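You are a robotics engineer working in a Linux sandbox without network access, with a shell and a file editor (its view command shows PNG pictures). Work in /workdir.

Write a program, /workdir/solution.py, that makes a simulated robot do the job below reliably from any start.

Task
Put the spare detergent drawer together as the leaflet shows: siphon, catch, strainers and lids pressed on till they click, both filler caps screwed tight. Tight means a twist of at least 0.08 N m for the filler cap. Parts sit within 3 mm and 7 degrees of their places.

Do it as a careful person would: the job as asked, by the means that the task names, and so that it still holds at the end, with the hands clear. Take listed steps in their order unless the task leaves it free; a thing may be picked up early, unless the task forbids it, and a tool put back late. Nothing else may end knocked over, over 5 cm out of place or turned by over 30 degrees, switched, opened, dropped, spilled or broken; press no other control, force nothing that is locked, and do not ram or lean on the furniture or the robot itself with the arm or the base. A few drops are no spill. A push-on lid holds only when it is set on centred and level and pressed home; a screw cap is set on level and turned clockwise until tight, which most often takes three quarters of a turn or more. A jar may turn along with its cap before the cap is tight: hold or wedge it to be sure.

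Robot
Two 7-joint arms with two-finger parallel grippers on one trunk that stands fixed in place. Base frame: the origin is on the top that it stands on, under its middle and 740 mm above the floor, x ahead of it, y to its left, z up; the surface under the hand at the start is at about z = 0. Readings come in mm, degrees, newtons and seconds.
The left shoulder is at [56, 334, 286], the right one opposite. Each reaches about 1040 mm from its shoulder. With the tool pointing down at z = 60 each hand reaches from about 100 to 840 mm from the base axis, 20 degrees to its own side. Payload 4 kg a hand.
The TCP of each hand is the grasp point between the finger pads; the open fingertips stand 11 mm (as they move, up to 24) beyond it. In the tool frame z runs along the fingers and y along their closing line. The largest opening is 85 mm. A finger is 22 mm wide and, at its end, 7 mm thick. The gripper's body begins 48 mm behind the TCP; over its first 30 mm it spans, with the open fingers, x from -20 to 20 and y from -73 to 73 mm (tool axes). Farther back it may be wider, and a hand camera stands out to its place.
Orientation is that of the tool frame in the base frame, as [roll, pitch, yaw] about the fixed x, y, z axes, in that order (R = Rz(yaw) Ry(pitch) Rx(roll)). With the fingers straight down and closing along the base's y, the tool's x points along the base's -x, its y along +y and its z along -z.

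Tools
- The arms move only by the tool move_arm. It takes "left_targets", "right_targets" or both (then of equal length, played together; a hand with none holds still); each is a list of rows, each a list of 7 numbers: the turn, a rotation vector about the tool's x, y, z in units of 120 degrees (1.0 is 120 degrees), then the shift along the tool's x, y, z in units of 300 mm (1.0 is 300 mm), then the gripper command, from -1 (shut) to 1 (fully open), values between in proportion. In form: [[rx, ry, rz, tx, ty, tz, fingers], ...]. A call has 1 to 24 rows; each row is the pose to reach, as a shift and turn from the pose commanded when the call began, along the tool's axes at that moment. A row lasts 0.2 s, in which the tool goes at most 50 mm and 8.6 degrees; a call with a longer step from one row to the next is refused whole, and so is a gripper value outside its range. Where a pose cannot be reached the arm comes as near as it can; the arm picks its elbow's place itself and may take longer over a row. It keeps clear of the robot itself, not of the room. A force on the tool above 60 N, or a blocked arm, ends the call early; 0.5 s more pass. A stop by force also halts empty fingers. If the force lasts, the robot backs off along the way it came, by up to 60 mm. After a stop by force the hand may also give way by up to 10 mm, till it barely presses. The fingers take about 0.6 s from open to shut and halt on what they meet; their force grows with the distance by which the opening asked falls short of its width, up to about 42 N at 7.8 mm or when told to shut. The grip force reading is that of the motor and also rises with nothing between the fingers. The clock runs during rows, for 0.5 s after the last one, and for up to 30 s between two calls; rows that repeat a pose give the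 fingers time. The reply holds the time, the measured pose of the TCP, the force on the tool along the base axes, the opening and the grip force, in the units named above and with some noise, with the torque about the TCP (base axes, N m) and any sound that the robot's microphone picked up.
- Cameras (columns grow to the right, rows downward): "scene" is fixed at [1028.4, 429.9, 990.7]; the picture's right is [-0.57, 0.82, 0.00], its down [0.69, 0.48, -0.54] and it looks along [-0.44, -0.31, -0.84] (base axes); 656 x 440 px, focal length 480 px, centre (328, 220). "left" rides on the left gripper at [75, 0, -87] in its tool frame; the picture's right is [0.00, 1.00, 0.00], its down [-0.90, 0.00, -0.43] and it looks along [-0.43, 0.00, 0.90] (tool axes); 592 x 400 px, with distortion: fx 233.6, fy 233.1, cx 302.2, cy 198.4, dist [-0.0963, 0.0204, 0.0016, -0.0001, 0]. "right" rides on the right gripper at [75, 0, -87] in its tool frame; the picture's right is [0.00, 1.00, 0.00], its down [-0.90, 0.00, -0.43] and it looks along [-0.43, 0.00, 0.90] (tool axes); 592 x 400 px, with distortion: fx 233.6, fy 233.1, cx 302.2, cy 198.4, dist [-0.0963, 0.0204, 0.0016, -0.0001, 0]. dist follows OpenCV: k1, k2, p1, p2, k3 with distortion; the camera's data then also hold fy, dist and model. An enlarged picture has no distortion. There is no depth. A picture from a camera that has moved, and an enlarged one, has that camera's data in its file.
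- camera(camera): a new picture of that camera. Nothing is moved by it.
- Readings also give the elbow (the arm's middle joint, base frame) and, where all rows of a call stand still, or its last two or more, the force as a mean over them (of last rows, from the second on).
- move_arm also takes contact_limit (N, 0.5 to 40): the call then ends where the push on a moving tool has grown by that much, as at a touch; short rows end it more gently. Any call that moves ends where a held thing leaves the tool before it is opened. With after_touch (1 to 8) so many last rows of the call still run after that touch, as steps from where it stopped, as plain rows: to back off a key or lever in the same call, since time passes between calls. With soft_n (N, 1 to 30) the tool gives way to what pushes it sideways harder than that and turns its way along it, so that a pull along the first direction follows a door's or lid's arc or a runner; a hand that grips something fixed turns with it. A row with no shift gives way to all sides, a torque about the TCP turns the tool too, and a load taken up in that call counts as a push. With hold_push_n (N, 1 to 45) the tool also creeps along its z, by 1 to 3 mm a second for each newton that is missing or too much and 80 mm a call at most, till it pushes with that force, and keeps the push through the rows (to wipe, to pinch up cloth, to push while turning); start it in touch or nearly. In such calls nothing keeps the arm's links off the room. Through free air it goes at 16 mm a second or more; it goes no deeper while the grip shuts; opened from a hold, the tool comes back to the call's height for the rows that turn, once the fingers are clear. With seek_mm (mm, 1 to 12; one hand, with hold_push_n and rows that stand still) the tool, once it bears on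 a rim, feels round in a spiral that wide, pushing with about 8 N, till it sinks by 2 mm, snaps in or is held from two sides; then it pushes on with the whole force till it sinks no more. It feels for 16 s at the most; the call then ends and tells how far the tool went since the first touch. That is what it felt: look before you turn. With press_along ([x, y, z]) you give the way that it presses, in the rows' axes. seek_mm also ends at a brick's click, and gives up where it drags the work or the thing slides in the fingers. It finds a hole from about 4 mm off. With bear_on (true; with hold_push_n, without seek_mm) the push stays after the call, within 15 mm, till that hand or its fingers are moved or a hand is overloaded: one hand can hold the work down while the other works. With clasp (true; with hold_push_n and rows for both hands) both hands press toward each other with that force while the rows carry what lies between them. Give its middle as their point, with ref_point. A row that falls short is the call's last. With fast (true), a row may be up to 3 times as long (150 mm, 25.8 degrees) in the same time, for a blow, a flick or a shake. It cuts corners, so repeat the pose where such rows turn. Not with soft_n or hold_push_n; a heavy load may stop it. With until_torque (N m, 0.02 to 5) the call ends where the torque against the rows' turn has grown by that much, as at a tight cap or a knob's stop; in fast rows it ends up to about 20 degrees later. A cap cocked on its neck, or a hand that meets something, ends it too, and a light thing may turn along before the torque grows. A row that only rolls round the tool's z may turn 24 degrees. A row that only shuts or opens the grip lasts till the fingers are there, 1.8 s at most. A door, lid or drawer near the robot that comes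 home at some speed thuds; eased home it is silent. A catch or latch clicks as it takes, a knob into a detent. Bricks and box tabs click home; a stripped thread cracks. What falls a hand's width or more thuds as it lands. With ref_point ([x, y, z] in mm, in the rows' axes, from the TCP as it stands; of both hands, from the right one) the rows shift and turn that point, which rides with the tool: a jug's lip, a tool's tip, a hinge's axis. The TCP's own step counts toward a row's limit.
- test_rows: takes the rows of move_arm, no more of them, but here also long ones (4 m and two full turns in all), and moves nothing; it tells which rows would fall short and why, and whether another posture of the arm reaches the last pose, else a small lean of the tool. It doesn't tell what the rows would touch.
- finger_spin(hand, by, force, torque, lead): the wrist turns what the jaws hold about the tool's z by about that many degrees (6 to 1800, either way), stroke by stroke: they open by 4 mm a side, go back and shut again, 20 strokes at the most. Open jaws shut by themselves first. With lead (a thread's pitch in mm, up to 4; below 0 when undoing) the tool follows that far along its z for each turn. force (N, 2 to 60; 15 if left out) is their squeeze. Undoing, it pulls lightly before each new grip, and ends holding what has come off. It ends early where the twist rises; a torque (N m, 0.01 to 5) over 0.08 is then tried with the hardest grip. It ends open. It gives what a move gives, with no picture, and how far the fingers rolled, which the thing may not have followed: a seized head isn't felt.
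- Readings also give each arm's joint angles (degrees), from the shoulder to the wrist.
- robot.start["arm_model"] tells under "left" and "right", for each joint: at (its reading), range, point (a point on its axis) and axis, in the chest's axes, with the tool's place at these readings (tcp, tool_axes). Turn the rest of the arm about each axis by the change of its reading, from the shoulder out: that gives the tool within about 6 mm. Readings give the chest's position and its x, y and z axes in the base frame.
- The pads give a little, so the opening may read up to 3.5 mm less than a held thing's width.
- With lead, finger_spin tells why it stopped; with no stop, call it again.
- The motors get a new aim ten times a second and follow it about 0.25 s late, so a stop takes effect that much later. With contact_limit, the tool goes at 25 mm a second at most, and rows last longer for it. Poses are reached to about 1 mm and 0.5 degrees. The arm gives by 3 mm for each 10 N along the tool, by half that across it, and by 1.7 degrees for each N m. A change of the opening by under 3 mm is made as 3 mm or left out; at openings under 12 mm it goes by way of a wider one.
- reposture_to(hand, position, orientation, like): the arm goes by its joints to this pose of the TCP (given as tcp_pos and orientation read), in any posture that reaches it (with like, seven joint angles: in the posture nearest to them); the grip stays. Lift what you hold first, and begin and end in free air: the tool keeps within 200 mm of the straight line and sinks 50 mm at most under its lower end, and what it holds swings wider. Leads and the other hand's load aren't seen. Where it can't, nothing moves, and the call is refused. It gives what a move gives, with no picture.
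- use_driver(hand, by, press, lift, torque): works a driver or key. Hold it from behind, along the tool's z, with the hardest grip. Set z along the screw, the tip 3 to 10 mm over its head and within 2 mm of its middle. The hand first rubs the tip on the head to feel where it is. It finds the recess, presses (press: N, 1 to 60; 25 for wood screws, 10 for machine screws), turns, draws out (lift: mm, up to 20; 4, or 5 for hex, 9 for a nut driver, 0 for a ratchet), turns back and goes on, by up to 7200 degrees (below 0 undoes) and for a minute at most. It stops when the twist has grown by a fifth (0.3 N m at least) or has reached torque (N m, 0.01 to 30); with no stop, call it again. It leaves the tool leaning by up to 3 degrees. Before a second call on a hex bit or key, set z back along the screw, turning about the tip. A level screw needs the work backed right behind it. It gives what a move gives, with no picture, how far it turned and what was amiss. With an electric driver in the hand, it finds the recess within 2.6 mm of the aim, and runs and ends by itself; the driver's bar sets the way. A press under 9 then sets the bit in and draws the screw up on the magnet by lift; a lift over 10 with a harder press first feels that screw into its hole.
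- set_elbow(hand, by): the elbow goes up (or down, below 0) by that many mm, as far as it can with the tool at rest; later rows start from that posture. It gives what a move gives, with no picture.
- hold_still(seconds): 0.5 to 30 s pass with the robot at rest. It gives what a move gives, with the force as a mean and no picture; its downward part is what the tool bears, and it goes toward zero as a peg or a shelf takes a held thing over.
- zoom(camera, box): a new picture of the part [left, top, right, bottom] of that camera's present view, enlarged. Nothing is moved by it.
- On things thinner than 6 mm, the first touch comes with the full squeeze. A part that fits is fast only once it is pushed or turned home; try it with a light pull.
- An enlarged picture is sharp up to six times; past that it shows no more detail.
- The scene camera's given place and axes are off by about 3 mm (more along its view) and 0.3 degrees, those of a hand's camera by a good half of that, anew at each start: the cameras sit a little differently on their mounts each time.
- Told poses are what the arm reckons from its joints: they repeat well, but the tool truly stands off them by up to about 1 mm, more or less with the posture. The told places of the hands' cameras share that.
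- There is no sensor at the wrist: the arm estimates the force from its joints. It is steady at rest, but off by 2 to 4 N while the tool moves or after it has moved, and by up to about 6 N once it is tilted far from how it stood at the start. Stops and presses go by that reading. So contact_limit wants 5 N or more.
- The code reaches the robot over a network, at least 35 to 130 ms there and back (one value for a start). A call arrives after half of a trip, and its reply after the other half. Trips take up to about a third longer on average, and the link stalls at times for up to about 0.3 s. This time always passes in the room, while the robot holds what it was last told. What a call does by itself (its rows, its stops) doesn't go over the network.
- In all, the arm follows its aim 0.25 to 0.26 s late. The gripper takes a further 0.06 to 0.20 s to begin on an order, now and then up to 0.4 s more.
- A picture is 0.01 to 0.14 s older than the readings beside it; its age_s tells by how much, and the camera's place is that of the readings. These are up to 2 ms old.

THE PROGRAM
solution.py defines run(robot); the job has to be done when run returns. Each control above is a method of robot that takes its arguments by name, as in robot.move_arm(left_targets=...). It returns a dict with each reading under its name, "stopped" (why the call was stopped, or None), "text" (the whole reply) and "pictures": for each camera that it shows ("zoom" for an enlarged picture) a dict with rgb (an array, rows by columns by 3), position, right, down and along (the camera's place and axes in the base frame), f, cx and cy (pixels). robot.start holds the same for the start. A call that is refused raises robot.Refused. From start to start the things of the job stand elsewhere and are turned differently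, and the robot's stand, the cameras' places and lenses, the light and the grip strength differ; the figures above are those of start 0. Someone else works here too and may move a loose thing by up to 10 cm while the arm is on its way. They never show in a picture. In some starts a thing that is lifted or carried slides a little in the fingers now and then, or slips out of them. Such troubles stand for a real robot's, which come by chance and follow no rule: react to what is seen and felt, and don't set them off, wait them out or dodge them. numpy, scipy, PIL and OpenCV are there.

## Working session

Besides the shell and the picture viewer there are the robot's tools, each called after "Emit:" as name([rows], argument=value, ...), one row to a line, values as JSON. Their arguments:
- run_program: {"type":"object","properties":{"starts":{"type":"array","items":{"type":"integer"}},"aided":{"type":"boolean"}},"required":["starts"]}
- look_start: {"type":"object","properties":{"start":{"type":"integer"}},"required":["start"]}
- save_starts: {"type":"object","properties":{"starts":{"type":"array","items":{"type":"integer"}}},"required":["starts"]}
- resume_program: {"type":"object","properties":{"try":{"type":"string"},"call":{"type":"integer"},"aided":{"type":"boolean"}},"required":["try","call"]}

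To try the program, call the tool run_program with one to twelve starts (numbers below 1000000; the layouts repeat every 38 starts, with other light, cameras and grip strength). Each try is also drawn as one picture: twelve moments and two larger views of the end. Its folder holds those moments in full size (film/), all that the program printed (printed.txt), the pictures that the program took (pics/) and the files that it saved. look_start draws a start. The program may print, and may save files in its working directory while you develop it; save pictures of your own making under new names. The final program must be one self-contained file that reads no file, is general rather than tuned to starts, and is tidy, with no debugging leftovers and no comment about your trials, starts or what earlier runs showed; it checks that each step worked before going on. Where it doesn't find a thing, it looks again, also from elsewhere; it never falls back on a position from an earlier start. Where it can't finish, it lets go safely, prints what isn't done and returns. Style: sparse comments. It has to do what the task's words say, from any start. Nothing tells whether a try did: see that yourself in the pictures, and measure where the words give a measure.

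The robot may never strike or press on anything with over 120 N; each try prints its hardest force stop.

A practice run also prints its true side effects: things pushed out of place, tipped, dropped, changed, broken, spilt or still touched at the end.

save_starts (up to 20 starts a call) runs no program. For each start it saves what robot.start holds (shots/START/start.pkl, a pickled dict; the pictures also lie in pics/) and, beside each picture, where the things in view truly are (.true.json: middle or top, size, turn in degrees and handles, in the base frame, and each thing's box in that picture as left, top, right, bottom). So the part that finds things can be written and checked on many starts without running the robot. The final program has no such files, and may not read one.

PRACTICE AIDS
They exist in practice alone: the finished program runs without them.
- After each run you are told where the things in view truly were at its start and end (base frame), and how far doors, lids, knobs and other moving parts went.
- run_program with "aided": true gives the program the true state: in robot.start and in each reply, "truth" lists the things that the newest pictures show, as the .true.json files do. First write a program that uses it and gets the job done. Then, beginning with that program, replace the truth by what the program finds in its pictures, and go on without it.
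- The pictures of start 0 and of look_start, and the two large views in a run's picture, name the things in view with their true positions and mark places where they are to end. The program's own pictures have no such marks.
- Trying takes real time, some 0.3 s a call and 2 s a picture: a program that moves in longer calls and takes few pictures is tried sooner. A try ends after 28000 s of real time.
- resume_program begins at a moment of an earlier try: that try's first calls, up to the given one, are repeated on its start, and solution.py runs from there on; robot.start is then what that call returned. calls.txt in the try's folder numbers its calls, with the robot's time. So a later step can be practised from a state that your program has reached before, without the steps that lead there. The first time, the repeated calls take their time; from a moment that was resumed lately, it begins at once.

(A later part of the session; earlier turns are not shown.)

Emit:
resume_program(try="079_start604", call=176, aided=true)

```text
start 604: the program ran to its end; ended at 158 s after 10 calls; force stops 0; side effects: dose catch is still touched; picture: runs/081_start604/film.png
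truly, at the start (base frame, mm): detergent drawer tray middle [309.0, 122.0, 23.0], turned -89.0 degrees; powder flap middle [90.0, 421.0, 32.0], turned 9.0 degrees; drawer front middle [443.0, -232.0, 37.0], turned -85.0 degrees; detergent tank middle [319.0, 270.0, 30.0], turned -91.0 degrees; softener tank middle [146.0, -105.0, 30.0], turned 96.0 degrees; siphon cap middle [274.0, -28.0, 11.0], turned 103.0 degrees; release catch middle [499.0, 174.0, 9.0], turned -57.0 degrees; strainer middle [192.0, 519.0, 9.0], turned -169.0 degrees; detergent tank lid middle [334.0, 343.0, 11.0], turned -92.0 degrees; filler cap middle [409.0, 537.0, 8.0], turned -82.0 degrees; strainer middle [118.0, 11.0, 9.0], turned -99.0 degrees; softener tank lid middle [309.0, -294.0, 11.0], turned 172.0 degrees; filler cap middle [119.0, -256.0, 8.0], turned -159.0 degrees; catch block middle [428.0, 430.0, 9.0], turned -90.0 degrees; dish brush middle [648.0, 630.0, 20.0], turned -82.0 degrees; leaflet middle [646.0, 178.0, 133.0], turned -87.0 degrees
truly, at the end (base frame, mm): detergent drawer tray middle [310.0, 123.0, 23.0], turned -89.0 degrees; powder flap middle [307.0, 123.0, 36.0], turned -89.0 degrees; drawer front middle [443.0, -232.0, 37.0], turned -85.0 degrees; detergent tank middle [319.0, 270.0, 30.0], turned -91.0 degrees; softener tank middle [146.0, -105.0, 30.0], turned 96.0 degrees; release catch middle [407.0, 123.0, 55.0], turned 91.0 degrees; strainer middle [192.0, 519.0, 9.0], turned -169.0 degrees; detergent tank lid middle [334.0, 343.0, 11.0], turned -92.0 degrees; filler cap middle [409.0, 537.0, 8.0], turned -82.0 degrees; strainer middle [118.0, 11.0, 9.0], turned -99.0 degrees; softener tank lid middle [309.0, -294.0, 11.0], turned 172.0 degrees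; filler cap middle [119.0, -256.0, 8.0], turned -159.0 degrees; leaflet middle [646.0, 178.0, 133.0], turned -87.0 degrees; catch block middle [428.0, 430.0, 9.0], turned -90.0 degrees; dish brush middle [648.0, 630.0, 20.0], turned -82.0 degrees
se catch', 'centre': [407.0, 122.0, 56.0], 'yaw': 91.0, 'tilt': 11, 'foot_top_z': [37.0, 74.0]}
left [521.6, 398.4, 274.6] [179.5, -13.3, -138.7] F [1.6, -0.6, 0.5] 20.7 [-13.6, 31.9, -1.9, 70.5, -5.1, 89.4, 151.2] None
right [407.9, 119.1, 82.6] [-178.7, -10.4, 90.9] F [0.2, 1.1, 1.0] 17.9 [46.5, 43.7, -2.0, 86.6, -9.7, 43.3, 49.8] None
   {'name': 'detergent drawer tray', 'centre': [310.0, 123.0, 23.0], 'yaw': -89.0, 'tilt': 0, 'foot_top_z': [0.0, 45.0]}
   {'name': 'release catch', 'centre': [407.0, 122.0, 55.0], 'yaw': 91.0, 'tilt': 11, 'foot_top_z': [37.0, 73.0]}
left [521.6, 398.4, 274.6] [179.5, -13.3, -138.7] F [1.5, -0.6, 0.5] 20.7 [-13.6, 31.9, -1.9, 70.5, -5.1, 89.4, 151.2] None
right [408.0, 119.1, 82.6] [-178.7, -10.4, 90.9] F [-0.8, -0.1, 4.4] 17.9 [46.5, 43.7, -2.1, 86.6, -9.7, 43.3, 49.8] None
   {'name': 'detergent drawer tray', 'centre': [310.0, 123.0, 23.0], 'yaw': -89.0, 'tilt': 0, 'foot_top_z': [0.0, 45.0]}
   {'name': 'release catch', 'centre': [407.0, 122.0, 55.0], 'yaw': 91.0, 'tilt': 11, 'foot_top_z': [36.0, 73.0]}
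left [521.6, 398.4, 274.6] [179.5, -13.3, -138.7] F [1.6, -0.7, 0.4] 20.7 [-13.6, 31.9, -1.9, 70.5, -5.1, 89.4, 151.2] None
right [408.0, 119.2, 82.5] [-178.7, -10.4, 90.9] F [-1.1, -0.7, 6.1] 17.9 [46.5, 43.7, -2.0, 86.6, -9.7, 43.4, 49.8] None
   {'name': 'detergent drawer tray', 'centre': [310.0, 123.0, 23.0], 'yaw': -89.0, 'tilt': 0, 'foot_top_z': [0.0, 45.0]}
   {'name': 'release catch', 'centre': [407.0, 122.0, 55.0], 'yaw': 91.0, 'tilt': 11, 'foot_top_z': [36.0, 73.0]}
left [521.6, 398.4, 274.7] [179.5, -13.3, -138.7] F [1.6, -0.5, 0.3] 20.7 [-13.6, 31.9, -1.9, 70.5, -5.1, 89.4, 151.2] None
right [408.0, 119.2, 82.5] [-178.7, -10.4, 90.9] F [-1.8, -1.7, 9.3] 17.9 [46.5, 43.8, -2.0, 86.5, -9.6, 43.4, 49.8] None
   {'name': 'detergent drawer tray', 'centre': [310.0, 123.0, 23.0], 'yaw': -89.0, 'tilt': 0, 'foot_top_z': [0.0, 45.0]}
   {'name': 'release catch', 'centre': [407.0, 122.0, 55.0], 'yaw': 91.0, 'tilt': 11, 'foot_top_z': [36.0, 73.0]}
left [521.6, 398.4, 274.7] [179.5, -13.3, -138.7] F [1.5, -0.6, 0.4] 20.7 [-13.6, 31.9, -1.9, 70.5, -5.1, 89.4, 151.2] None
right [408.0, 119.3, 82.5] [-178.7, -10.4, 90.9] F [-2.1, -2.2, 11.0] 17.9 [46.6, 43.8, -2.0, 86.5, -9.6, 43.4, 49.7] None
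   {'name': 'detergent drawer tray', 'centre': [310.0, 123.0, 23.0], 'yaw': -89.0, 'tilt': 0, 'foot_top_z': [0.0, 45.0]}
   {'name': 'release catch', 'centre': [407.0, 123.0, 55.0], 'yaw': 91.0, 'tilt': 11, 'foot_top_z': [36.0, 73.0]}
```

```bash
cd /workdir && cp /tmp/solution_079.py solution.py && grep -v "^left\|drawer tray'," runs/081_start604/printed.txt | cut -c1-200 | head -12; python3 /tmp/v.py 079_start604 148 150 155 158 163 168 222 227 295 298 459 462
```

```text
right [407.6, 119.0, 87.1] [-178.6, -10.4, 90.9] F [-0.2, 0.1, 0.1] 17.9 [46.6, 43.4, -2.0, 86.3, -9.7, 44.0, 49.7] None
   {'name': 'release catch', 'centre': [407.0, 122.0, 59.0], 'yaw': 91.0, 'tilt': 11, 'foot_top_z': [41.0, 77.0]}
right [407.9, 118.8, 85.8] [-178.7, -10.4, 90.9] F [-0.1, 0.0, 0.7] 17.9 [46.6, 43.4, -2.0, 86.5, -9.7, 43.8, 49.7] None
   {'name': 'release catch', 'centre': [407.0, 122.0, 58.0], 'yaw': 91.0, 'tilt': 11, 'foot_top_z': [40.0, 76.0]}
right [407.8, 118.9, 83.6] [-178.7, -10.4, 90.9] F [0.0, 0.6, 0.4] 17.9 [46.5, 43.6, -2.0, 86.6, -9.7, 43.5, 49.8] None
   {'name': 'release catch', 'centre': [407.0, 122.0, 56.0], 'yaw': 91.0, 'tilt': 11, 'foot_top_z': [37.0, 74.0]}
right [407.9, 119.1, 82.6] [-178.7, -10.4, 90.9] F [0.2, 1.1, 1.0] 17.9 [46.5, 43.7, -2.0, 86.6, -9.7, 43.3, 49.8] None
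   {'name': 'release catch', 'centre': [407.0, 122.0, 55.0], 'yaw': 91.0, 'tilt': 11, 'foot_top_z': [37.0, 73.0]}
right [408.0, 119.1, 82.6] [-178.7, -10.4, 90.9] F [-0.8, -0.1, 4.4] 17.9 [46.5, 43.7, -2.1, 86.6, -9.7, 43.3, 49.8] None
   {'name': 'release catch', 'centre': [407.0, 122.0, 55.0], 'yaw': 91.0, 'tilt': 11, 'foot_top_z': [36.0, 73.0]}
right [408.0, 119.2, 82.5] [-178.7, -10.4, 90.9] F [-1.1, -0.7, 6.1] 17.9 [46.5, 43.7, -2.0, 86.6, -9.7, 43.4, 49.8] None
   {'name': 'release catch', 'centre': [407.0, 122.0, 55.0], 'yaw': 91.0, 'tilt': 11, 'foot_top_z': [36.0, 73.0]}
```

View /tmp/m.png

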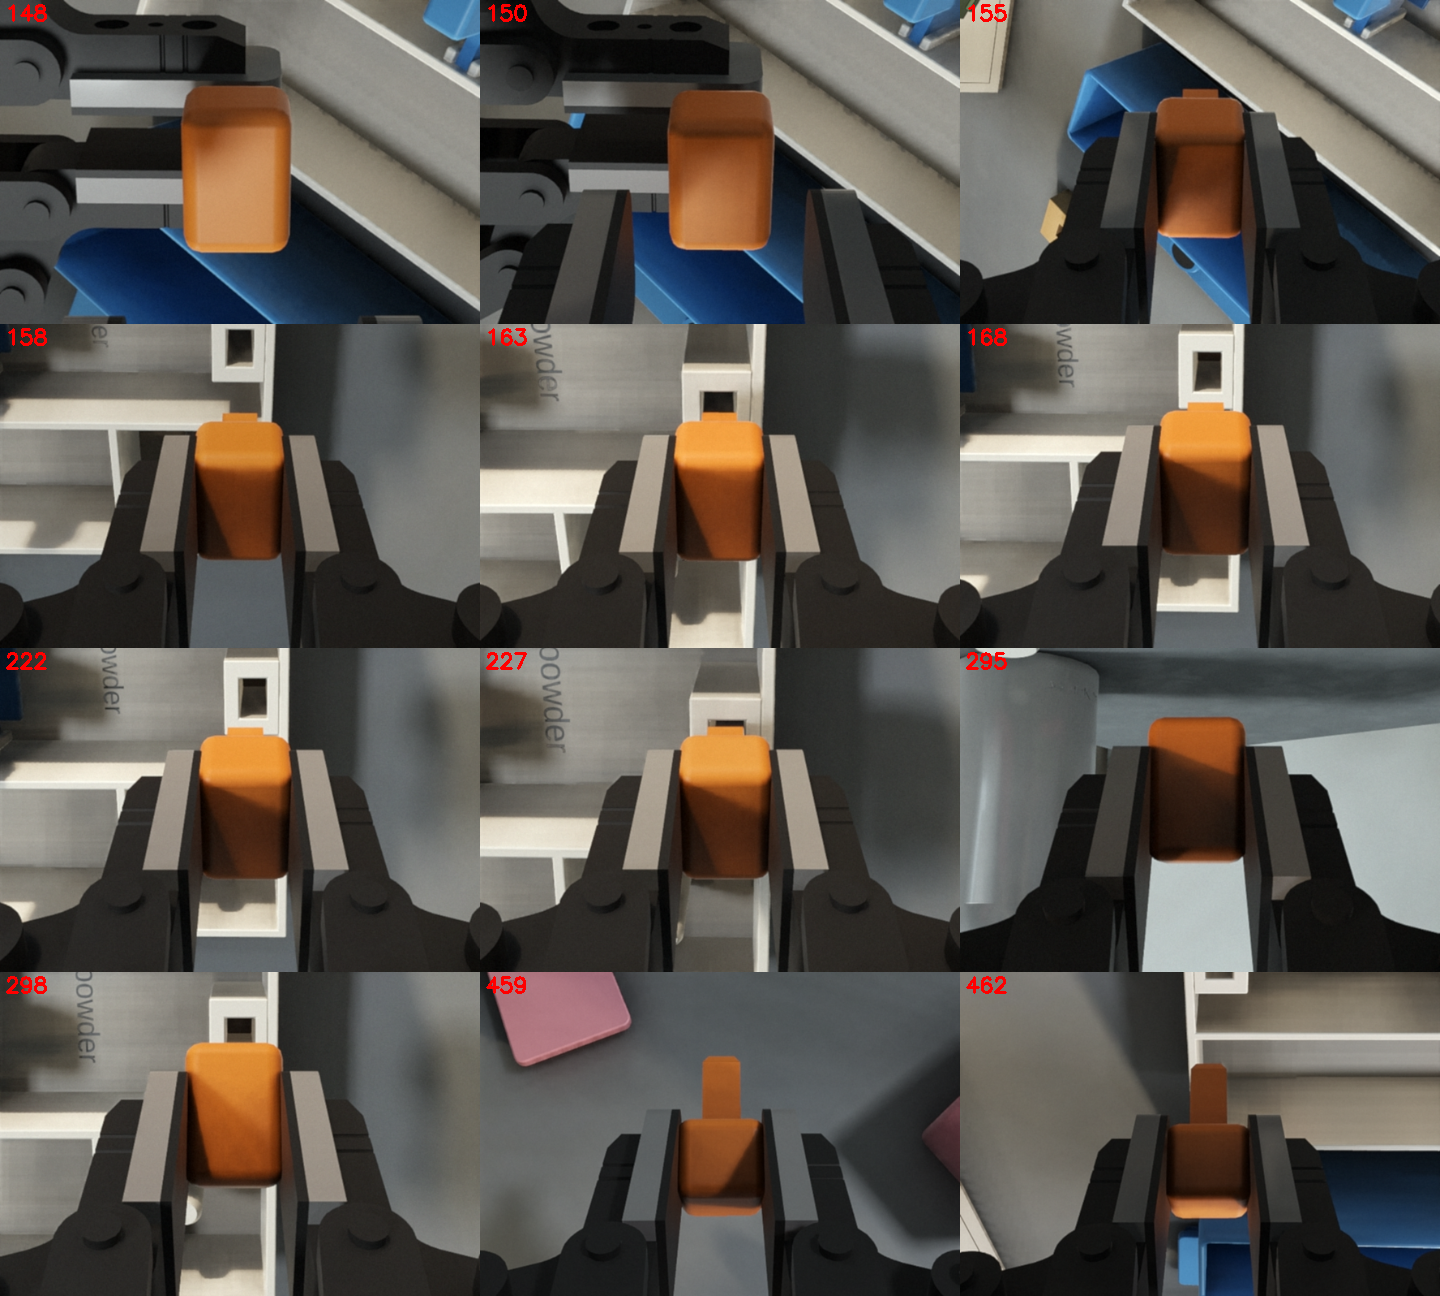

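```bash
cd /workdir && cat dev/off.py; cat src/c_vision.py; grep -n "def measure" -A12 src/h_sight.py
```

```text
# offline restore of a saved state: job=state('runs/013_start22/state0070.pkl')
exec(open('/workdir/dev/lib.py').read())
import base64
os.makedirs('/tmp/w',exist_ok=True); os.chdir('/tmp/w'); exec(open('/workdir/dev/spy.py').read()); os.chdir('/workdir')
def dump(job): pass
def log(*a): print(*a)
class FakeRobot:
    class Refused(Exception): pass
def state(path): return restore(FakeRobot(),base64.b64encode(open(path,'rb').read()))
import functools
@functools.cache
def picmap(r):
    calls=[int(l.split()[0]) for l in open(r+'/calls.txt') if 'zoom' in l]
    fs=sorted(glob.glob(r+'/pics/*_zoom.json'),key=lambda f:int(f.split('/')[-1].split('_')[0]))
    return dict(zip(calls[::-1],fs[::-1]))
def pic(r,n):
    f=picmap(r)[n]; d=json.load(open(f)); d['rgb']=cv2.imread(f[:-4]+'png')[:,:,::-1]; return d


# ---------------------------------------------------------------- pictures and edge fitting

class View:
    """An undistorted picture with its camera's pose."""

    def __init__(self, picture, mount=np.eye(4), blockers=(), balance=(1, 1, 1)):
        axes = np.array([picture['right'], picture['down'], picture['along']], float).T
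        self.told = pose(Rotation.from_matrix(axes).as_matrix(), picture['position'])
        self.T = self.told @ mount
        self.f, self.centre = picture['f'], np.array([picture['cx'], picture['cy']]) - 0.5
        self.rgb = np.asarray(picture['rgb'], np.float32) * np.float32(balance)
        self.size = np.array(self.rgb.shape[1::-1])
        self.blockers = list(blockers)
        self.blurs = {}

    @property
    def eye(self):
        return self.T[:3, 3]

    def project(self, points):
        q = (points - self.eye) @ self.T[:3, :3]
        return self.centre + self.f * q[..., :2] / np.maximum(q[..., 2:], 1e-3)

    def rays(self, pixels):
        q = (np.asarray(pixels, float) - self.centre) / self.f
        return unit(np.concatenate([q, np.ones(q.shape[:-1] + (1,))], -1) @ self.T[:3, :3].T)

    def on_level(self, pixels, z):
        rays = self.rays(pixels)
        return self.eye + rays * ((z - self.eye[2]) / np.minimum(rays[..., 2], -1e-3))[..., None]

    def inside(self, pixels, border=2):
        return ((pixels > border) & (pixels < self.size - 1 - border)).all(-1)

    def sees(self, points, others=()):
        seen = self.inside(self.project(points))
        for shape, T in self.blockers + list(others):
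            back = inverse(T)
            eye, local = apply(back, self.eye), apply(back, points)
            ray = local - eye
            t = np.clip(ray @ (shape.middle - eye) / (ray * ray).sum(1), 0, 1)
            near = seen & (np.linalg.norm(eye + t[:, None] * ray - shape.middle, axis=1) < shape.reach)
            if near.any():
                seen[near] = ~shape.hides(eye, local[near])
        return seen

    def colours(self, pixels, blur=0.8):
        blur = round(blur * 2) / 2 or 0.5
        if blur not in self.blurs:
            self.blurs[blur] = cv2.GaussianBlur(self.rgb, (0, 0), blur)
        flat = np.asarray(pixels, np.float32).reshape(len(pixels), -1, 2)
        found = cv2.remap(self.blurs[blur], flat, None, cv2.INTER_LINEAR, borderMode=cv2.BORDER_REPLICATE)
        return found.reshape(np.shape(pixels)[:-1] + (3,))


def edge_peaks(view, pixels, normals, reach, tint, outline):
    """Along each normal: the offsets (px) and strengths of the four clearest edges."""
    step = max(0.75, reach / 24)
    count = int(np.ceil(reach / step)) + 4
    offsets = np.arange(-count, count + 1) * step
    lines = pixels[:, None] + normals[:, None] * offsets[:, None]
    aside = normals[:, None, ::-1] * (1, -1) * max(1.5, step)
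    profile = sum(view.colours(lines + k * aside, max(1.0, 0.6 * step)) for k in (-1, 0, 1)) / 3
    inner, outer = profile[:, :-4], profile[:, 4:]
    change = gaussian_filter1d(profile, 0.8, axis=1, order=1)[:, 2:-2] * 4
    grey = change.mean(-1)
    slope = np.sqrt(grey ** 2 + 3 * ((change - grey[..., None]) ** 2).sum(-1))
    contrast = slope / ((inner + outer).mean(-1) / 2 + 25)
    left, mid, right = slope[:, :-2], slope[:, 1:-1], slope[:, 2:]
    where = offsets[3:-3] + step * np.clip(0.5 * (left - right) / np.minimum(left - 2 * mid + right, -1e-6), -1, 1)
    contrast = contrast[:, 1:-1]
    strength = ((mid > left) & (mid >= right)) * contrast ** 2 / (contrast ** 2 + 0.045 ** 2)
    strength *= np.clip(contrast / (0.3 * contrast.max(1, keepdims=True) + 1e-6), 0.3, 1)
    if tint is not None:
        fall = np.clip(0.5 + (tint(inner) - tint(outer))[:, 1:-1] * 3, 0, 1)
        strength *= np.where(outline[:, None], 0.3 + 0.7 * fall, 0.65)
    best = np.argsort(-strength, axis=1)[:, :4]
    return np.take_along_axis(where, best, 1), np.take_along_axis(strength, best, 1)


class Edges:
    """A shape's visible edge points in some views, with the picture edges found near them (mm)."""

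    def __init__(self, shape, T, views, reach, tint=None, others=(), most=260):
        parts, about = [], apply(T, shape.middle)
        for index, view in enumerate(views):
            at, along, out, length, rim = shape.edges_from(apply(inverse(T), view.eye))
            at, along, out = apply(T, at), along @ T[:3, :3].T, out @ T[:3, :3].T
            keep = np.flatnonzero(view.sees(at, others) & (at[:, 2] > -3))
            if len(keep) < 4:
                continue
            thin = max(1.0, len(keep) / most)
            keep = keep[(np.arange(int(len(keep) / thin)) * thin).astype(int)]
            at, along, out, length, rim = at[keep], along[keep], out[keep], length[keep] * thin, rim[keep]
            pixels = view.project(at)
            normal = unit(view.project(at + 0.1 * along) - pixels)[:, ::-1] * (1, -1)
            moved = (view.project(at + 0.1 * out) - pixels) * 10
            scale = (normal * moved).sum(1)
            normal, scale = normal * np.sign(scale)[:, None], np.abs(scale)
            pixel = 1 / np.median(scale)
            offsets, strength = edge_peaks(view, pixels, normal, max(4.0, reach / pixel), tint, rim)
            parts.append((at, out, length, offsets / scale[:, None], strength,
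                          np.full(len(at), pixel), np.full(len(at), index)))
        self.count = sum(len(p[0]) for p in parts)
        if self.count:
            self.at, self.out, self.length, self.offsets, self.strength, self.pixel, self.view = (
                np.concatenate(c) for c in zip(*parts))
            self.gain = np.c_[self.out, np.cross(self.at - about, self.out)]
            self.weight = self.length / self.length.sum()

    def support(self, moves, width):
        """How well each row of moves (mm along the normals) puts the points on picture edges."""
        miss = (np.float32(self.offsets) - np.float32(moves[..., None])) / np.float32(width[:, None])
        return (np.float32(self.strength) / (1 + miss * miss) ** 2).max(-1) @ self.weight

    def matches(self, moves, width):
        miss = self.offsets - moves[:, None]
        worth = self.strength / (1 + (miss / width[:, None]) ** 2) ** 2
        best = worth.argmax(1)[:, None]
        return np.take_along_axis(miss, best, 1)[:, 0], np.take_along_axis(worth, best, 1)[:, 0]


class Fit:
    """A pose, how well the edges in sight support it, and their length against the shape's size."""

    def __init__(self, T, score=0.0, seen=0.0):
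        self.T, self.score, self.seen, self.worth = T, score, seen, 0.0


def spread(shift=(0, 0, 0), swing=(0, 0, 0), axes=np.eye(3)):
    """Standard deviations (mm, degrees) along and about some axes, as columns of twists."""
    columns = np.zeros((6, 6))
    columns[:3, :3] = axes * np.broadcast_to(shift, 3)
    columns[3:, 3:] = axes * np.radians(np.broadcast_to(swing, 3))
    return columns[:, np.abs(columns).sum(0) > 0]


def fit(shape, start, views, prior, tint=None, others=(), wobble=0.0):
    """Move a shape from its start pose, within the prior, until its edges lie on those of the views.

    Each view may stand off its reckoned place by about wobble mm.
    """
    about = apply(start, shape.middle)
    size = prior.shape[1]
    lever = np.r_[1, 1, 1, [0.8 * shape.reach] * 3]
    reach = 2.5 * np.sqrt(((prior * lever[:, None]) ** 2).sum(1)).max() + 2 * wobble
    x = np.zeros(size + (3 * len(views) if wobble else 0))
    random = np.random.default_rng(1)
    fine = 0
    for _ in range(8):
        edges = Edges(shape, twisted(start, prior @ x[:size], about), views, reach, tint, others)
        if edges.count < 8:
            return Fit(start)
        gain = edges.gain @ prior
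        floor = np.maximum(1.3 * edges.pixel, 0.3)
        if reach > 4 * np.median(floor) + 2 * wobble:
            mean, cloud = np.zeros(size), random.normal(size=(150 * size, size))
            cloud *= min(1.3, 0.5 * reach / (np.abs(gain).sum(1).mean() / 2 + 1e-6))
            for shrink in (4, 6, 9):
                tries = np.vstack([np.zeros(size), mean, mean + cloud])
                worth = edges.support(tries @ gain.T, np.maximum(floor + wobble, reach / shrink))
                worth -= 0.002 * ((tries + x[:size]) ** 2).sum(1)
                elite = tries[np.argsort(-worth)[:4 * size]]
                mean = elite[0]
                cloud = random.normal(size=(100 * size, len(elite))) @ (elite - elite.mean(0)) / np.sqrt(len(elite))
        else:
            mean = np.zeros(size)
        if wobble:
            mine = edges.view[:, None] == np.arange(len(views))
            gain = np.c_[gain, (mine[:, :, None] * edges.out[:, None] * wobble).reshape(edges.count, -1)]
        step = np.r_[mean, x[size:]]
        base = np.r_[x[:size], np.zeros(len(x) - size)]
        noise = np.maximum(0.6 * edges.pixel, 0.1)
        for shrink in (4, 5, 6, 8, 10, 12):
            miss, worth = edges.matches(gain @ step, np.maximum(floor, reach / shrink))
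            weight = worth * edges.weight * 16 * np.sqrt(len(views)) / noise ** 2
            information = (gain.T * weight) @ gain + np.eye(len(x))
            step += np.linalg.solve(information, gain.T @ (weight * miss) - base - step)
        x = base + step
        least = 4 * np.median(floor) + 2 * wobble
        fine += reach <= least
        if fine == 2:
            break
        reach = max(reach / 2.5, 0.99 * least)
    score = edges.matches(gain @ step, 1.5 * floor)[1] @ edges.weight
    return Fit(twisted(start, prior @ x[:size], about), score, edges.length.sum() / (8 * shape.reach))
67:    def measure(self, thing, views, prior, start=None, **options):
68-        """Fit a thing's shape to some views, the other known things being in the way."""
69-        start = thing.T if start is None else start
70-        found = fit(thing.shape, start, views, prior, thing.kind.tint, self.room.screens([thing]), **options)
71-        if thing.kind.turns > 4:
72-            middle = apply(found.T, thing.shape.middle)
73-            R = aligned(start[:3, 2], found.T[:3, 2]) @ start[:3, :3]
74-            found.T = pose(R, middle - R @ thing.shape.middle)
75-        return found
76-
77-    def is_reversed(self, thing, found, views):
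78-        """Whether a thing's mouth is not at the end where a fit has it."""
79-        if thing.kind.mouth is None or found.score < 0.3:
```

```bash
cd /workdir && ls runs/080_start604/*.pkl && cat > /tmp/t.py <<'E'
exec(open('/workdir/dev/replay.py').read())
R='runs/079_start604'
job=state(sorted(glob.glob('runs/080_start604/state*.pkl'))[-1])
for n in (155,158,163,168,173,222,227,298,303,369,374,462,467,517,522,613,618):
    h=which(job,R,n); v=rig(job,R,[n],h,18)
    print(n,h.name,h.T[:3,3],Rotation.from_matrix(h.T[:3,:3]).as_euler('xyz',degrees=True))
E
python3 /tmp/t.py
```

```text
runs/080_start604/state0000.pkl
runs/080_start604/state0011.pkl
runs/080_start604/state0073.pkl
runs/080_start604/state0103.pkl
runs/080_start604/state0123.pkl
runs/080_start604/state0141.pkl
runs/080_start604/state0155.pkl
runs/080_start604/state0168.pkl
runs/080_start604/truth.pkl
155 left [276.8 131.  185.4] [-141.8   -4.7  -69.5]
158 left [406.1 126.  140.7] [-179.9    0.4   91.3]
163 left [406.4 124.8  96. ] [-179.9   -0.5   91.1]
168 left [407.6 119.  138.3] [-178.8  -11.    90.7]
173 left [408.6 118.9  93.3] [-179.1  -10.5   90.8]
222 left [408.2 118.6 137.3] [-178.6  -10.6   90.4]
227 left [409.2 118.4  91.9] [-178.6  -10.6   90.9]
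298 left [407.9 116.6 140.7] [-179.9  -16.    91.1]
303 left [410.6 114.6 105.8] [-178.5  -16.6   91.1]
369 left [409.6 112.3 148.8] [-178.7  -23.8   90.7]
374 left [409.3 112.1 103.9] [-178.9  -23.3   90.7]
462 left [407.6 120.7 140.1] [-178.7   14.4  -89.7]
467 left [405.7 119.8  95.2] [-178.2   14.6  -90.1]
517 left [406.2 119.6 140.1] [-178.6   15.   -90.5]
522 left [404.9 120.4  94.2] [-178.1   14.3  -90.5]
613 left [405.8 135.7 143. ] [-178.9   30.2   91.5]
618 left [404.  135.2  98.6] [-179.5   30.    91.6]
```

```bash
cd /workdir && grep -n "def grasps_of\|class Grasps" -A32 src/b_parts.py | head -90; cat > /tmp/t.py <<'E'
exec(open('/workdir/dev/replay.py').read())
R='runs/079_start604'
job=state(sorted(glob.glob('runs/080_start604/state*.pkl'))[-1])
p=job.parts[1]; print(p.gripped,p.base.name,[(h.name,h.lens['f']) for h in job.hands])
ims=[]
for n in (155,158,163,168,295,298,459,462,613):
    h=job.hands[1]; v=rig(job,R,[n],h,18); row=[]
    for a in range(-40,61,10):
        best=None
        for x in (-6,0,6):
            start=h.T@pose(turn(Y,a)@turn(X,180),(x,0,0))@pose(p=(0,0,-14.2))
            f=fit(p.shape,start,v,spread((3,0.3,2),(1,1,1),h.T[:3,:3]),p.kind.tint)
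            if best is None or f.score>best.score: best=f
        row.append((a,best))
    print(n,pic(R,n)['f'],*[f'{a}:{f.score:.2f}({apply(inverse(h.T)@f.T,(0,0,8))[2]:.0f})' for a,f in row])
    ims.append(_draw(v[0],[(p.shape,max(row,key=lambda r:r[1].score)[1].T)]))
sheet(ims,3,.8)
E
python3 /tmp/t.py
```

```text
104:class Grasps:
105-    """Tool poses in a thing's frame, with their widths and costs."""
106-
107-    def __init__(self, rows):
108-        self.poses, self.widths, self.costs = (np.array(column) for column in zip(*rows))
109-
110-
111-class Kind:
112-    """A sort of thing: shape, colour, symmetry about z, ways to lie (the usual one first) and grasps.
113-
114-    A thing that is open at one end has a mouth: points on its rim, and one or more rows of points inside it.
115-    """
116-
117-    def __init__(self, shape, tint, turns=1, downs=(-Z,), zones=(), coloured=None, mouth=None, waist=None,
118-                 is_vessel=False, propped=()):
119-        self.shape, self.tint, self.turns, self.coloured = shape, tint, turns, coloured or shape
120-        self.mouth = mouth and np.stack(mouth, 1)
121-        self.flip = twisted(np.eye(4), np.r_[0, 0, 0, np.pi * Y], waist * Z if waist else shape.middle)
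122-        self.symmetries = np.array([pose(turn(Z, 360 * k / turns)) for k in range(turns)])
123-        self.ways = [pose(aligned(unit(np.array(down, float)), -Z)) for down in downs + propped]
124-        for way in self.ways:
125-            way[:2, 3] = -apply(way, shape.middle)[:2]
126-            way[2, 3] = max(solid.radius - apply(way, solid.points)[:, 2].min() for solid in shape.solids)
127-        self.rests = self.ways[:len(downs)]  # the ways in which it needs nothing to lean on
128-        self.zones, self.is_vessel, self.is_small = zones, is_vessel, shape.reach < 60
129-
130-    @functools.cached_property
131-    def grasps(self):
132-        return Grasps(row for zone in self.zones for row in holds(self.shape, *zone))
133-
134-
135-AWKWARD = 7.0  # the cost of a grasp that is only for getting a part out of a tight spot
136-
[[-1.  -0.  -0.   0.2]
 [-0.   1.  -0.  -0.3]
 [ 0.  -0.  -1.  27.3]
 [ 0.   0.   0.   1. ]] left [('left', 233.6), ('right', 233.6)]
155 755.7 -40:0.57(8) -30:0.50(9) -20:0.79(13) -10:0.79(14) 0:0.68(13) 10:0.59(14) 20:0.51(9) 30:0.41(3) 40:0.41(10) 50:0.36(6) 60:0.38(3)
158 753.4 -40:0.49(8) -30:0.68(11) -20:0.64(13) -10:0.73(15) 0:0.62(14) 10:0.45(5) 20:0.46(9) 30:0.42(11) 40:0.44(9) 50:0.37(3) 60:0.36(7)
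163 759.7 -40:0.55(11) -30:0.57(11) -20:0.64(13) -10:0.67(15) 0:0.63(14) 10:0.59(11) 20:0.64(14) 30:0.40(3) 40:0.41(11) 50:0.42(5) 60:0.43(4)
168 783.0 -40:0.59(9) -30:0.67(11) -20:0.72(14) -10:0.74(15) 0:0.63(14) 10:0.56(15) 20:0.50(9) 30:0.44(4) 40:0.36(1) 50:0.31(4) 60:0.37(5)
295 851.9 -40:0.53(3) -30:0.38(7) -20:0.37(8) -10:0.37(9) 0:0.37(9) 10:0.43(10) 20:0.41(8) 30:0.43(8) 40:0.41(5) 50:0.32(3) 60:0.34(7)
298 846.8 -40:0.53(3) -30:0.50(1) -20:0.45(-1) -10:0.47(-2) 0:0.40(11) 10:0.44(8) 20:0.43(8) 30:0.56(15) 40:0.42(7) 50:0.36(9) 60:0.39(6)
459 773.3 -40:0.57(3) -30:0.56(3) -20:0.64(6) -10:0.45(8) 0:0.39(7) 10:0.38(8) 20:0.37(8) 30:0.41(3) 40:0.73(23) 50:0.46(8) 60:0.36(8)
462 747.7 -40:0.47(6) -30:0.49(6) -20:0.55(8) -10:0.49(8) 0:0.46(10) 10:0.37(6) 20:0.39(8) 30:0.44(8) 40:0.42(7) 50:0.46(7) 60:0.43(12)
613 792.3 -40:0.38(3) -30:0.39(3) -20:0.44(6) -10:0.43(7) 0:0.36(9) 10:0.34(8) 20:0.36(5) 30:0.37(10) 40:0.40(11) 50:0.42(4) 60:0.35(0)
```

View /tmp/m.png

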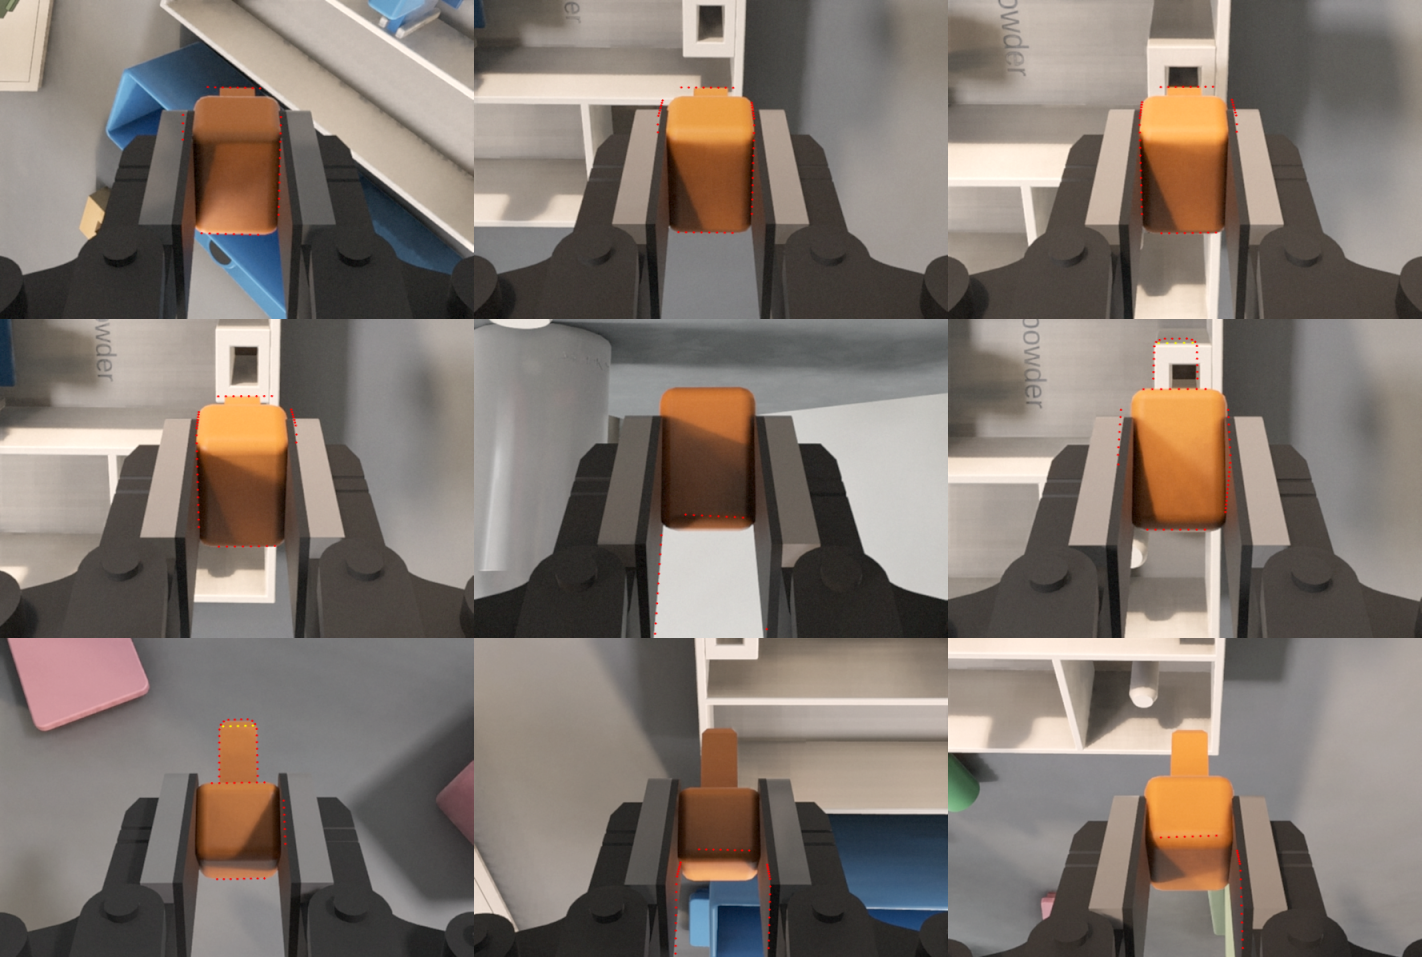

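```bash
cd /workdir && cat > /tmp/t.py <<'E'
exec(open('/workdir/dev/replay.py').read())
R='runs/079_start604'
job=state(sorted(glob.glob('runs/080_start604/state*.pkl'))[-1])
p=job.parts[1]
ims=[]
for n in (155,158,163,168,295,298,459,462,613):
    h=job.hands[1]; v=rig(job,R,[n],h,18); row=[]
    for a in range(-40,61,10):
        best=None
        for x in (-6,0,6):
          for z in (14,20):
            start=h.T@pose(turn(Y,a)@turn(X,180),(x,0,z))@pose(p=(0,0,-8))
            f=fit(p.shape,start,v,spread((3,0.3,2),(1,1,1),h.T[:3,:3]),p.kind.tint)
            if f.seen>.22 and (best is None or f.score>best.score): best=f
        if best: row.append((a,best))
    print(n,*[f'{a}:{f.score:.2f}({apply(inverse(h.T)@f.T,(0,0,8))[2]:.0f},{f.seen:.2f})' for a,f in row])
    ims.append(_draw(v[0],[(p.shape,max(row,key=lambda r:r[1].score)[1].T)]))
sheet(ims,3,.8)
E
python3 /tmp/t.py
```

```text
155 -40:0.81(16,0.26) -30:0.83(16,0.26) -20:0.81(20,0.30) -10:0.79(14,0.29) 0:0.86(18,0.32) 10:0.62(23,0.49) 20:0.54(12,0.47) 30:0.49(20,0.49) 40:0.47(23,0.47) 50:0.42(20,0.44) 60:0.47(18,0.39)
158 -40:0.71(16,0.25) -30:0.73(16,0.26) -20:0.71(14,0.27) -10:0.72(15,0.29) 0:0.78(20,0.34) 10:0.59(16,0.40) 20:0.47(28,0.45) 30:0.42(23,0.51) 40:0.42(9,0.43) 50:0.40(21,0.46) 60:0.38(13,0.44)
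163 -40:0.74(15,0.25) -30:0.75(16,0.26) -20:0.75(20,0.29) -10:0.73(15,0.29) 0:0.77(20,0.34) 10:0.65(11,0.45) 20:0.63(14,0.47) 30:0.49(14,0.47) 40:0.45(15,0.41) 50:0.41(27,0.49) 60:0.47(18,0.39)
168 -40:0.67(16,0.25) -30:0.69(16,0.26) -20:0.71(14,0.27) -10:0.75(15,0.29) 0:0.78(20,0.33) 10:0.62(25,0.49) 20:0.50(12,0.43) 30:0.46(19,0.48) 40:0.45(15,0.47) 50:0.51(19,0.43) 60:0.52(22,0.43)
295 -40:0.80(25,0.30) -30:0.68(25,0.35) -20:0.75(28,0.35) -10:0.68(30,0.37) 0:0.60(29,0.42) 10:0.63(26,0.49) 20:0.51(19,0.45) 30:0.45(15,0.45) 40:0.38(24,0.48) 50:0.37(23,0.43) 60:0.35(27,0.43)
298 -40:0.84(24,0.32) -30:0.75(25,0.35) -20:0.76(22,0.25) -10:0.67(30,0.37) 0:0.66(29,0.43) 10:0.64(25,0.49) 20:0.62(17,0.45) 30:0.60(21,0.45) 40:0.47(11,0.50) 50:0.47(20,0.37) 60:0.45(24,0.39)
459 -40:0.51(18,0.32) -30:0.55(18,0.29) -20:0.54(16,0.28) -10:0.54(16,0.27) 0:0.45(11,0.34) 10:0.48(20,0.45) 20:0.59(24,0.41) 30:0.61(26,0.42) 40:0.80(25,0.41) 50:0.65(23,0.43) 60:0.70(27,0.40)
462 -40:0.46(21,0.35) -30:0.50(13,0.35) -20:0.51(24,0.25) -10:0.53(24,0.26) 0:0.50(13,0.37) 10:0.45(19,0.48) 20:0.57(24,0.40) 30:0.62(26,0.42) 40:0.76(25,0.42) 50:0.66(22,0.43) 60:0.65(26,0.39)
613 -40:0.50(24,0.28) -30:0.50(26,0.29) -20:0.45(26,0.27) -10:0.45(13,0.35) 0:0.44(13,0.34) 10:0.47(21,0.48) 20:0.55(25,0.50) 30:0.76(28,0.43) 40:0.58(27,0.44) 50:0.48(24,0.43) 60:0.53(27,0.39)
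```

View /tmp/m.png

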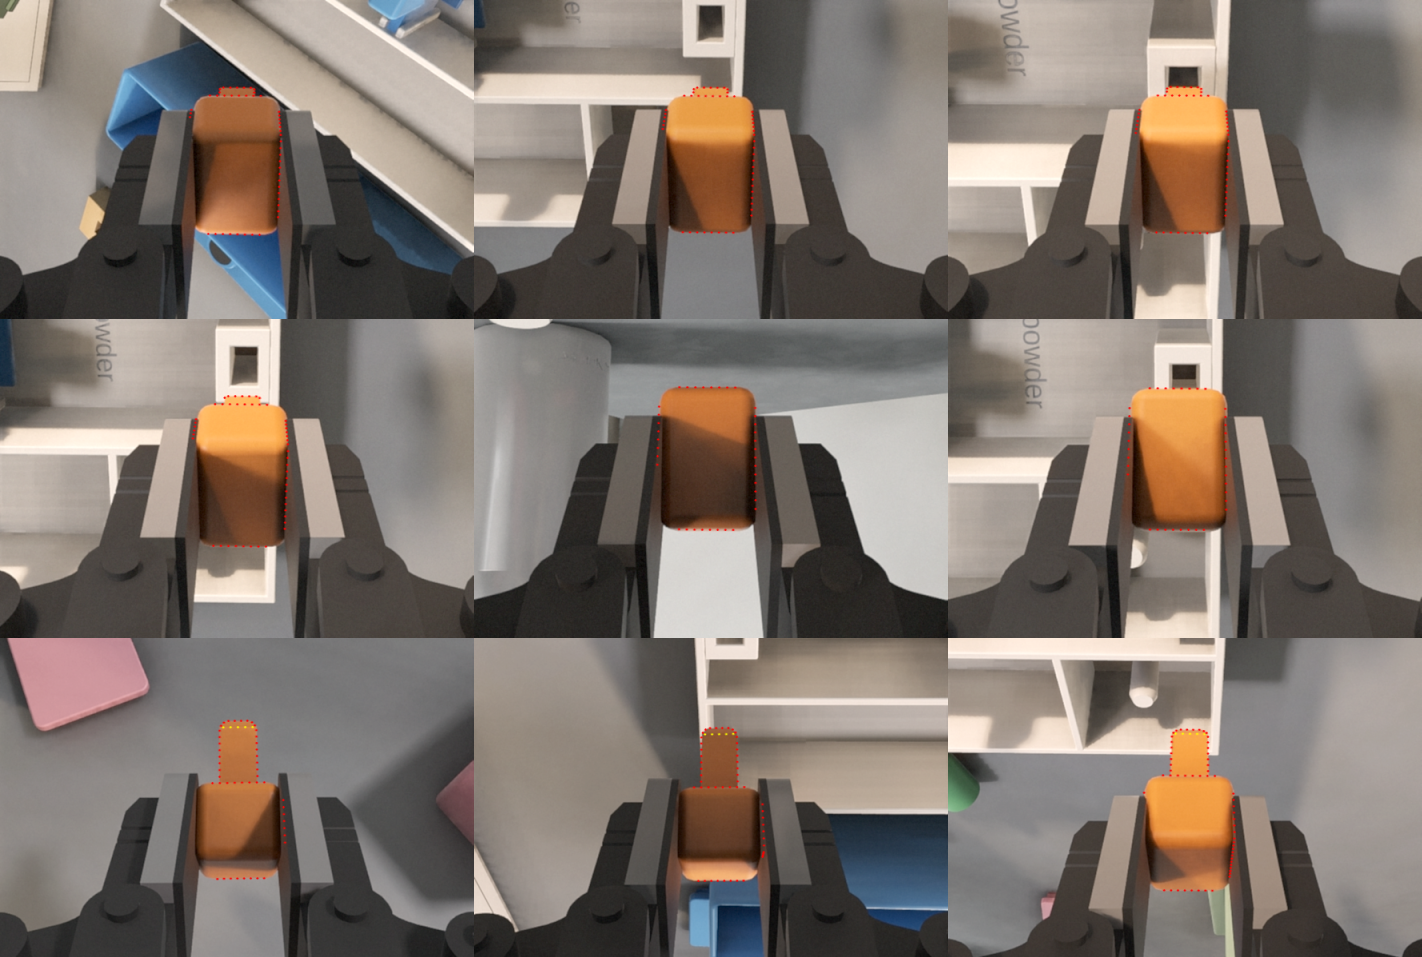

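```bash
cd /workdir && for s in 594 595 596 597 598 599 600 601 602 603 605; do echo -n "$s: $(tail -1 runs/079_start$s/calls.txt) long move runs/zoom runs: "; awk '{ if ($4!=p) { if ((p=="move_arm" && n>13) || (p=="zoom" && n>8 && t>75)) printf "%s@%d %s x%d | ", s, t, p, n; s=$1; t=$2; p=$4; n=0 } n++; if ($4=="finger_spin") k++ } END {print " spins",k}' runs/079_start$s/calls.txt; done
```

```text
594: 804 1051.9 s move_arm long move runs/zoom runs: 141@112 zoom x9 | 375@482 zoom x9 | 458@573 move_arm x14 | 568@700 move_arm x43 |  spins 8
595: 621 833.3 s move_arm long move runs/zoom runs:  spins 8
596: 676 853.0 s move_arm long move runs/zoom runs:  spins 7
597: 633 786.5 s move_arm long move runs/zoom runs:  spins 8
598: 893 1244.2 s move_arm long move runs/zoom runs: 119@90 zoom x11 | 631@803 zoom x18 | 658@828 zoom x13 | 696@891 zoom x9 |  spins 12
599: 752 982.5 s move_arm long move runs/zoom runs: 297@296 zoom x9 | 606@757 zoom x16 | 624@770 zoom x11 |  spins 8
600: 713 956.2 s move_arm long move runs/zoom runs: 158@158 move_arm x25 |  spins 8
601: 705 959.5 s move_arm long move runs/zoom runs:  spins 8
602: 657 818.1 s move_arm long move runs/zoom runs: 266@262 zoom x9 | 311@332 zoom x9 |  spins 8
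603: 710 925.9 s move_arm long move runs/zoom runs: 153@131 move_arm x18 | 305@305 zoom x9 |  spins 9
605: 636 821.6 s move_arm long move runs/zoom runs:  spins 8
```

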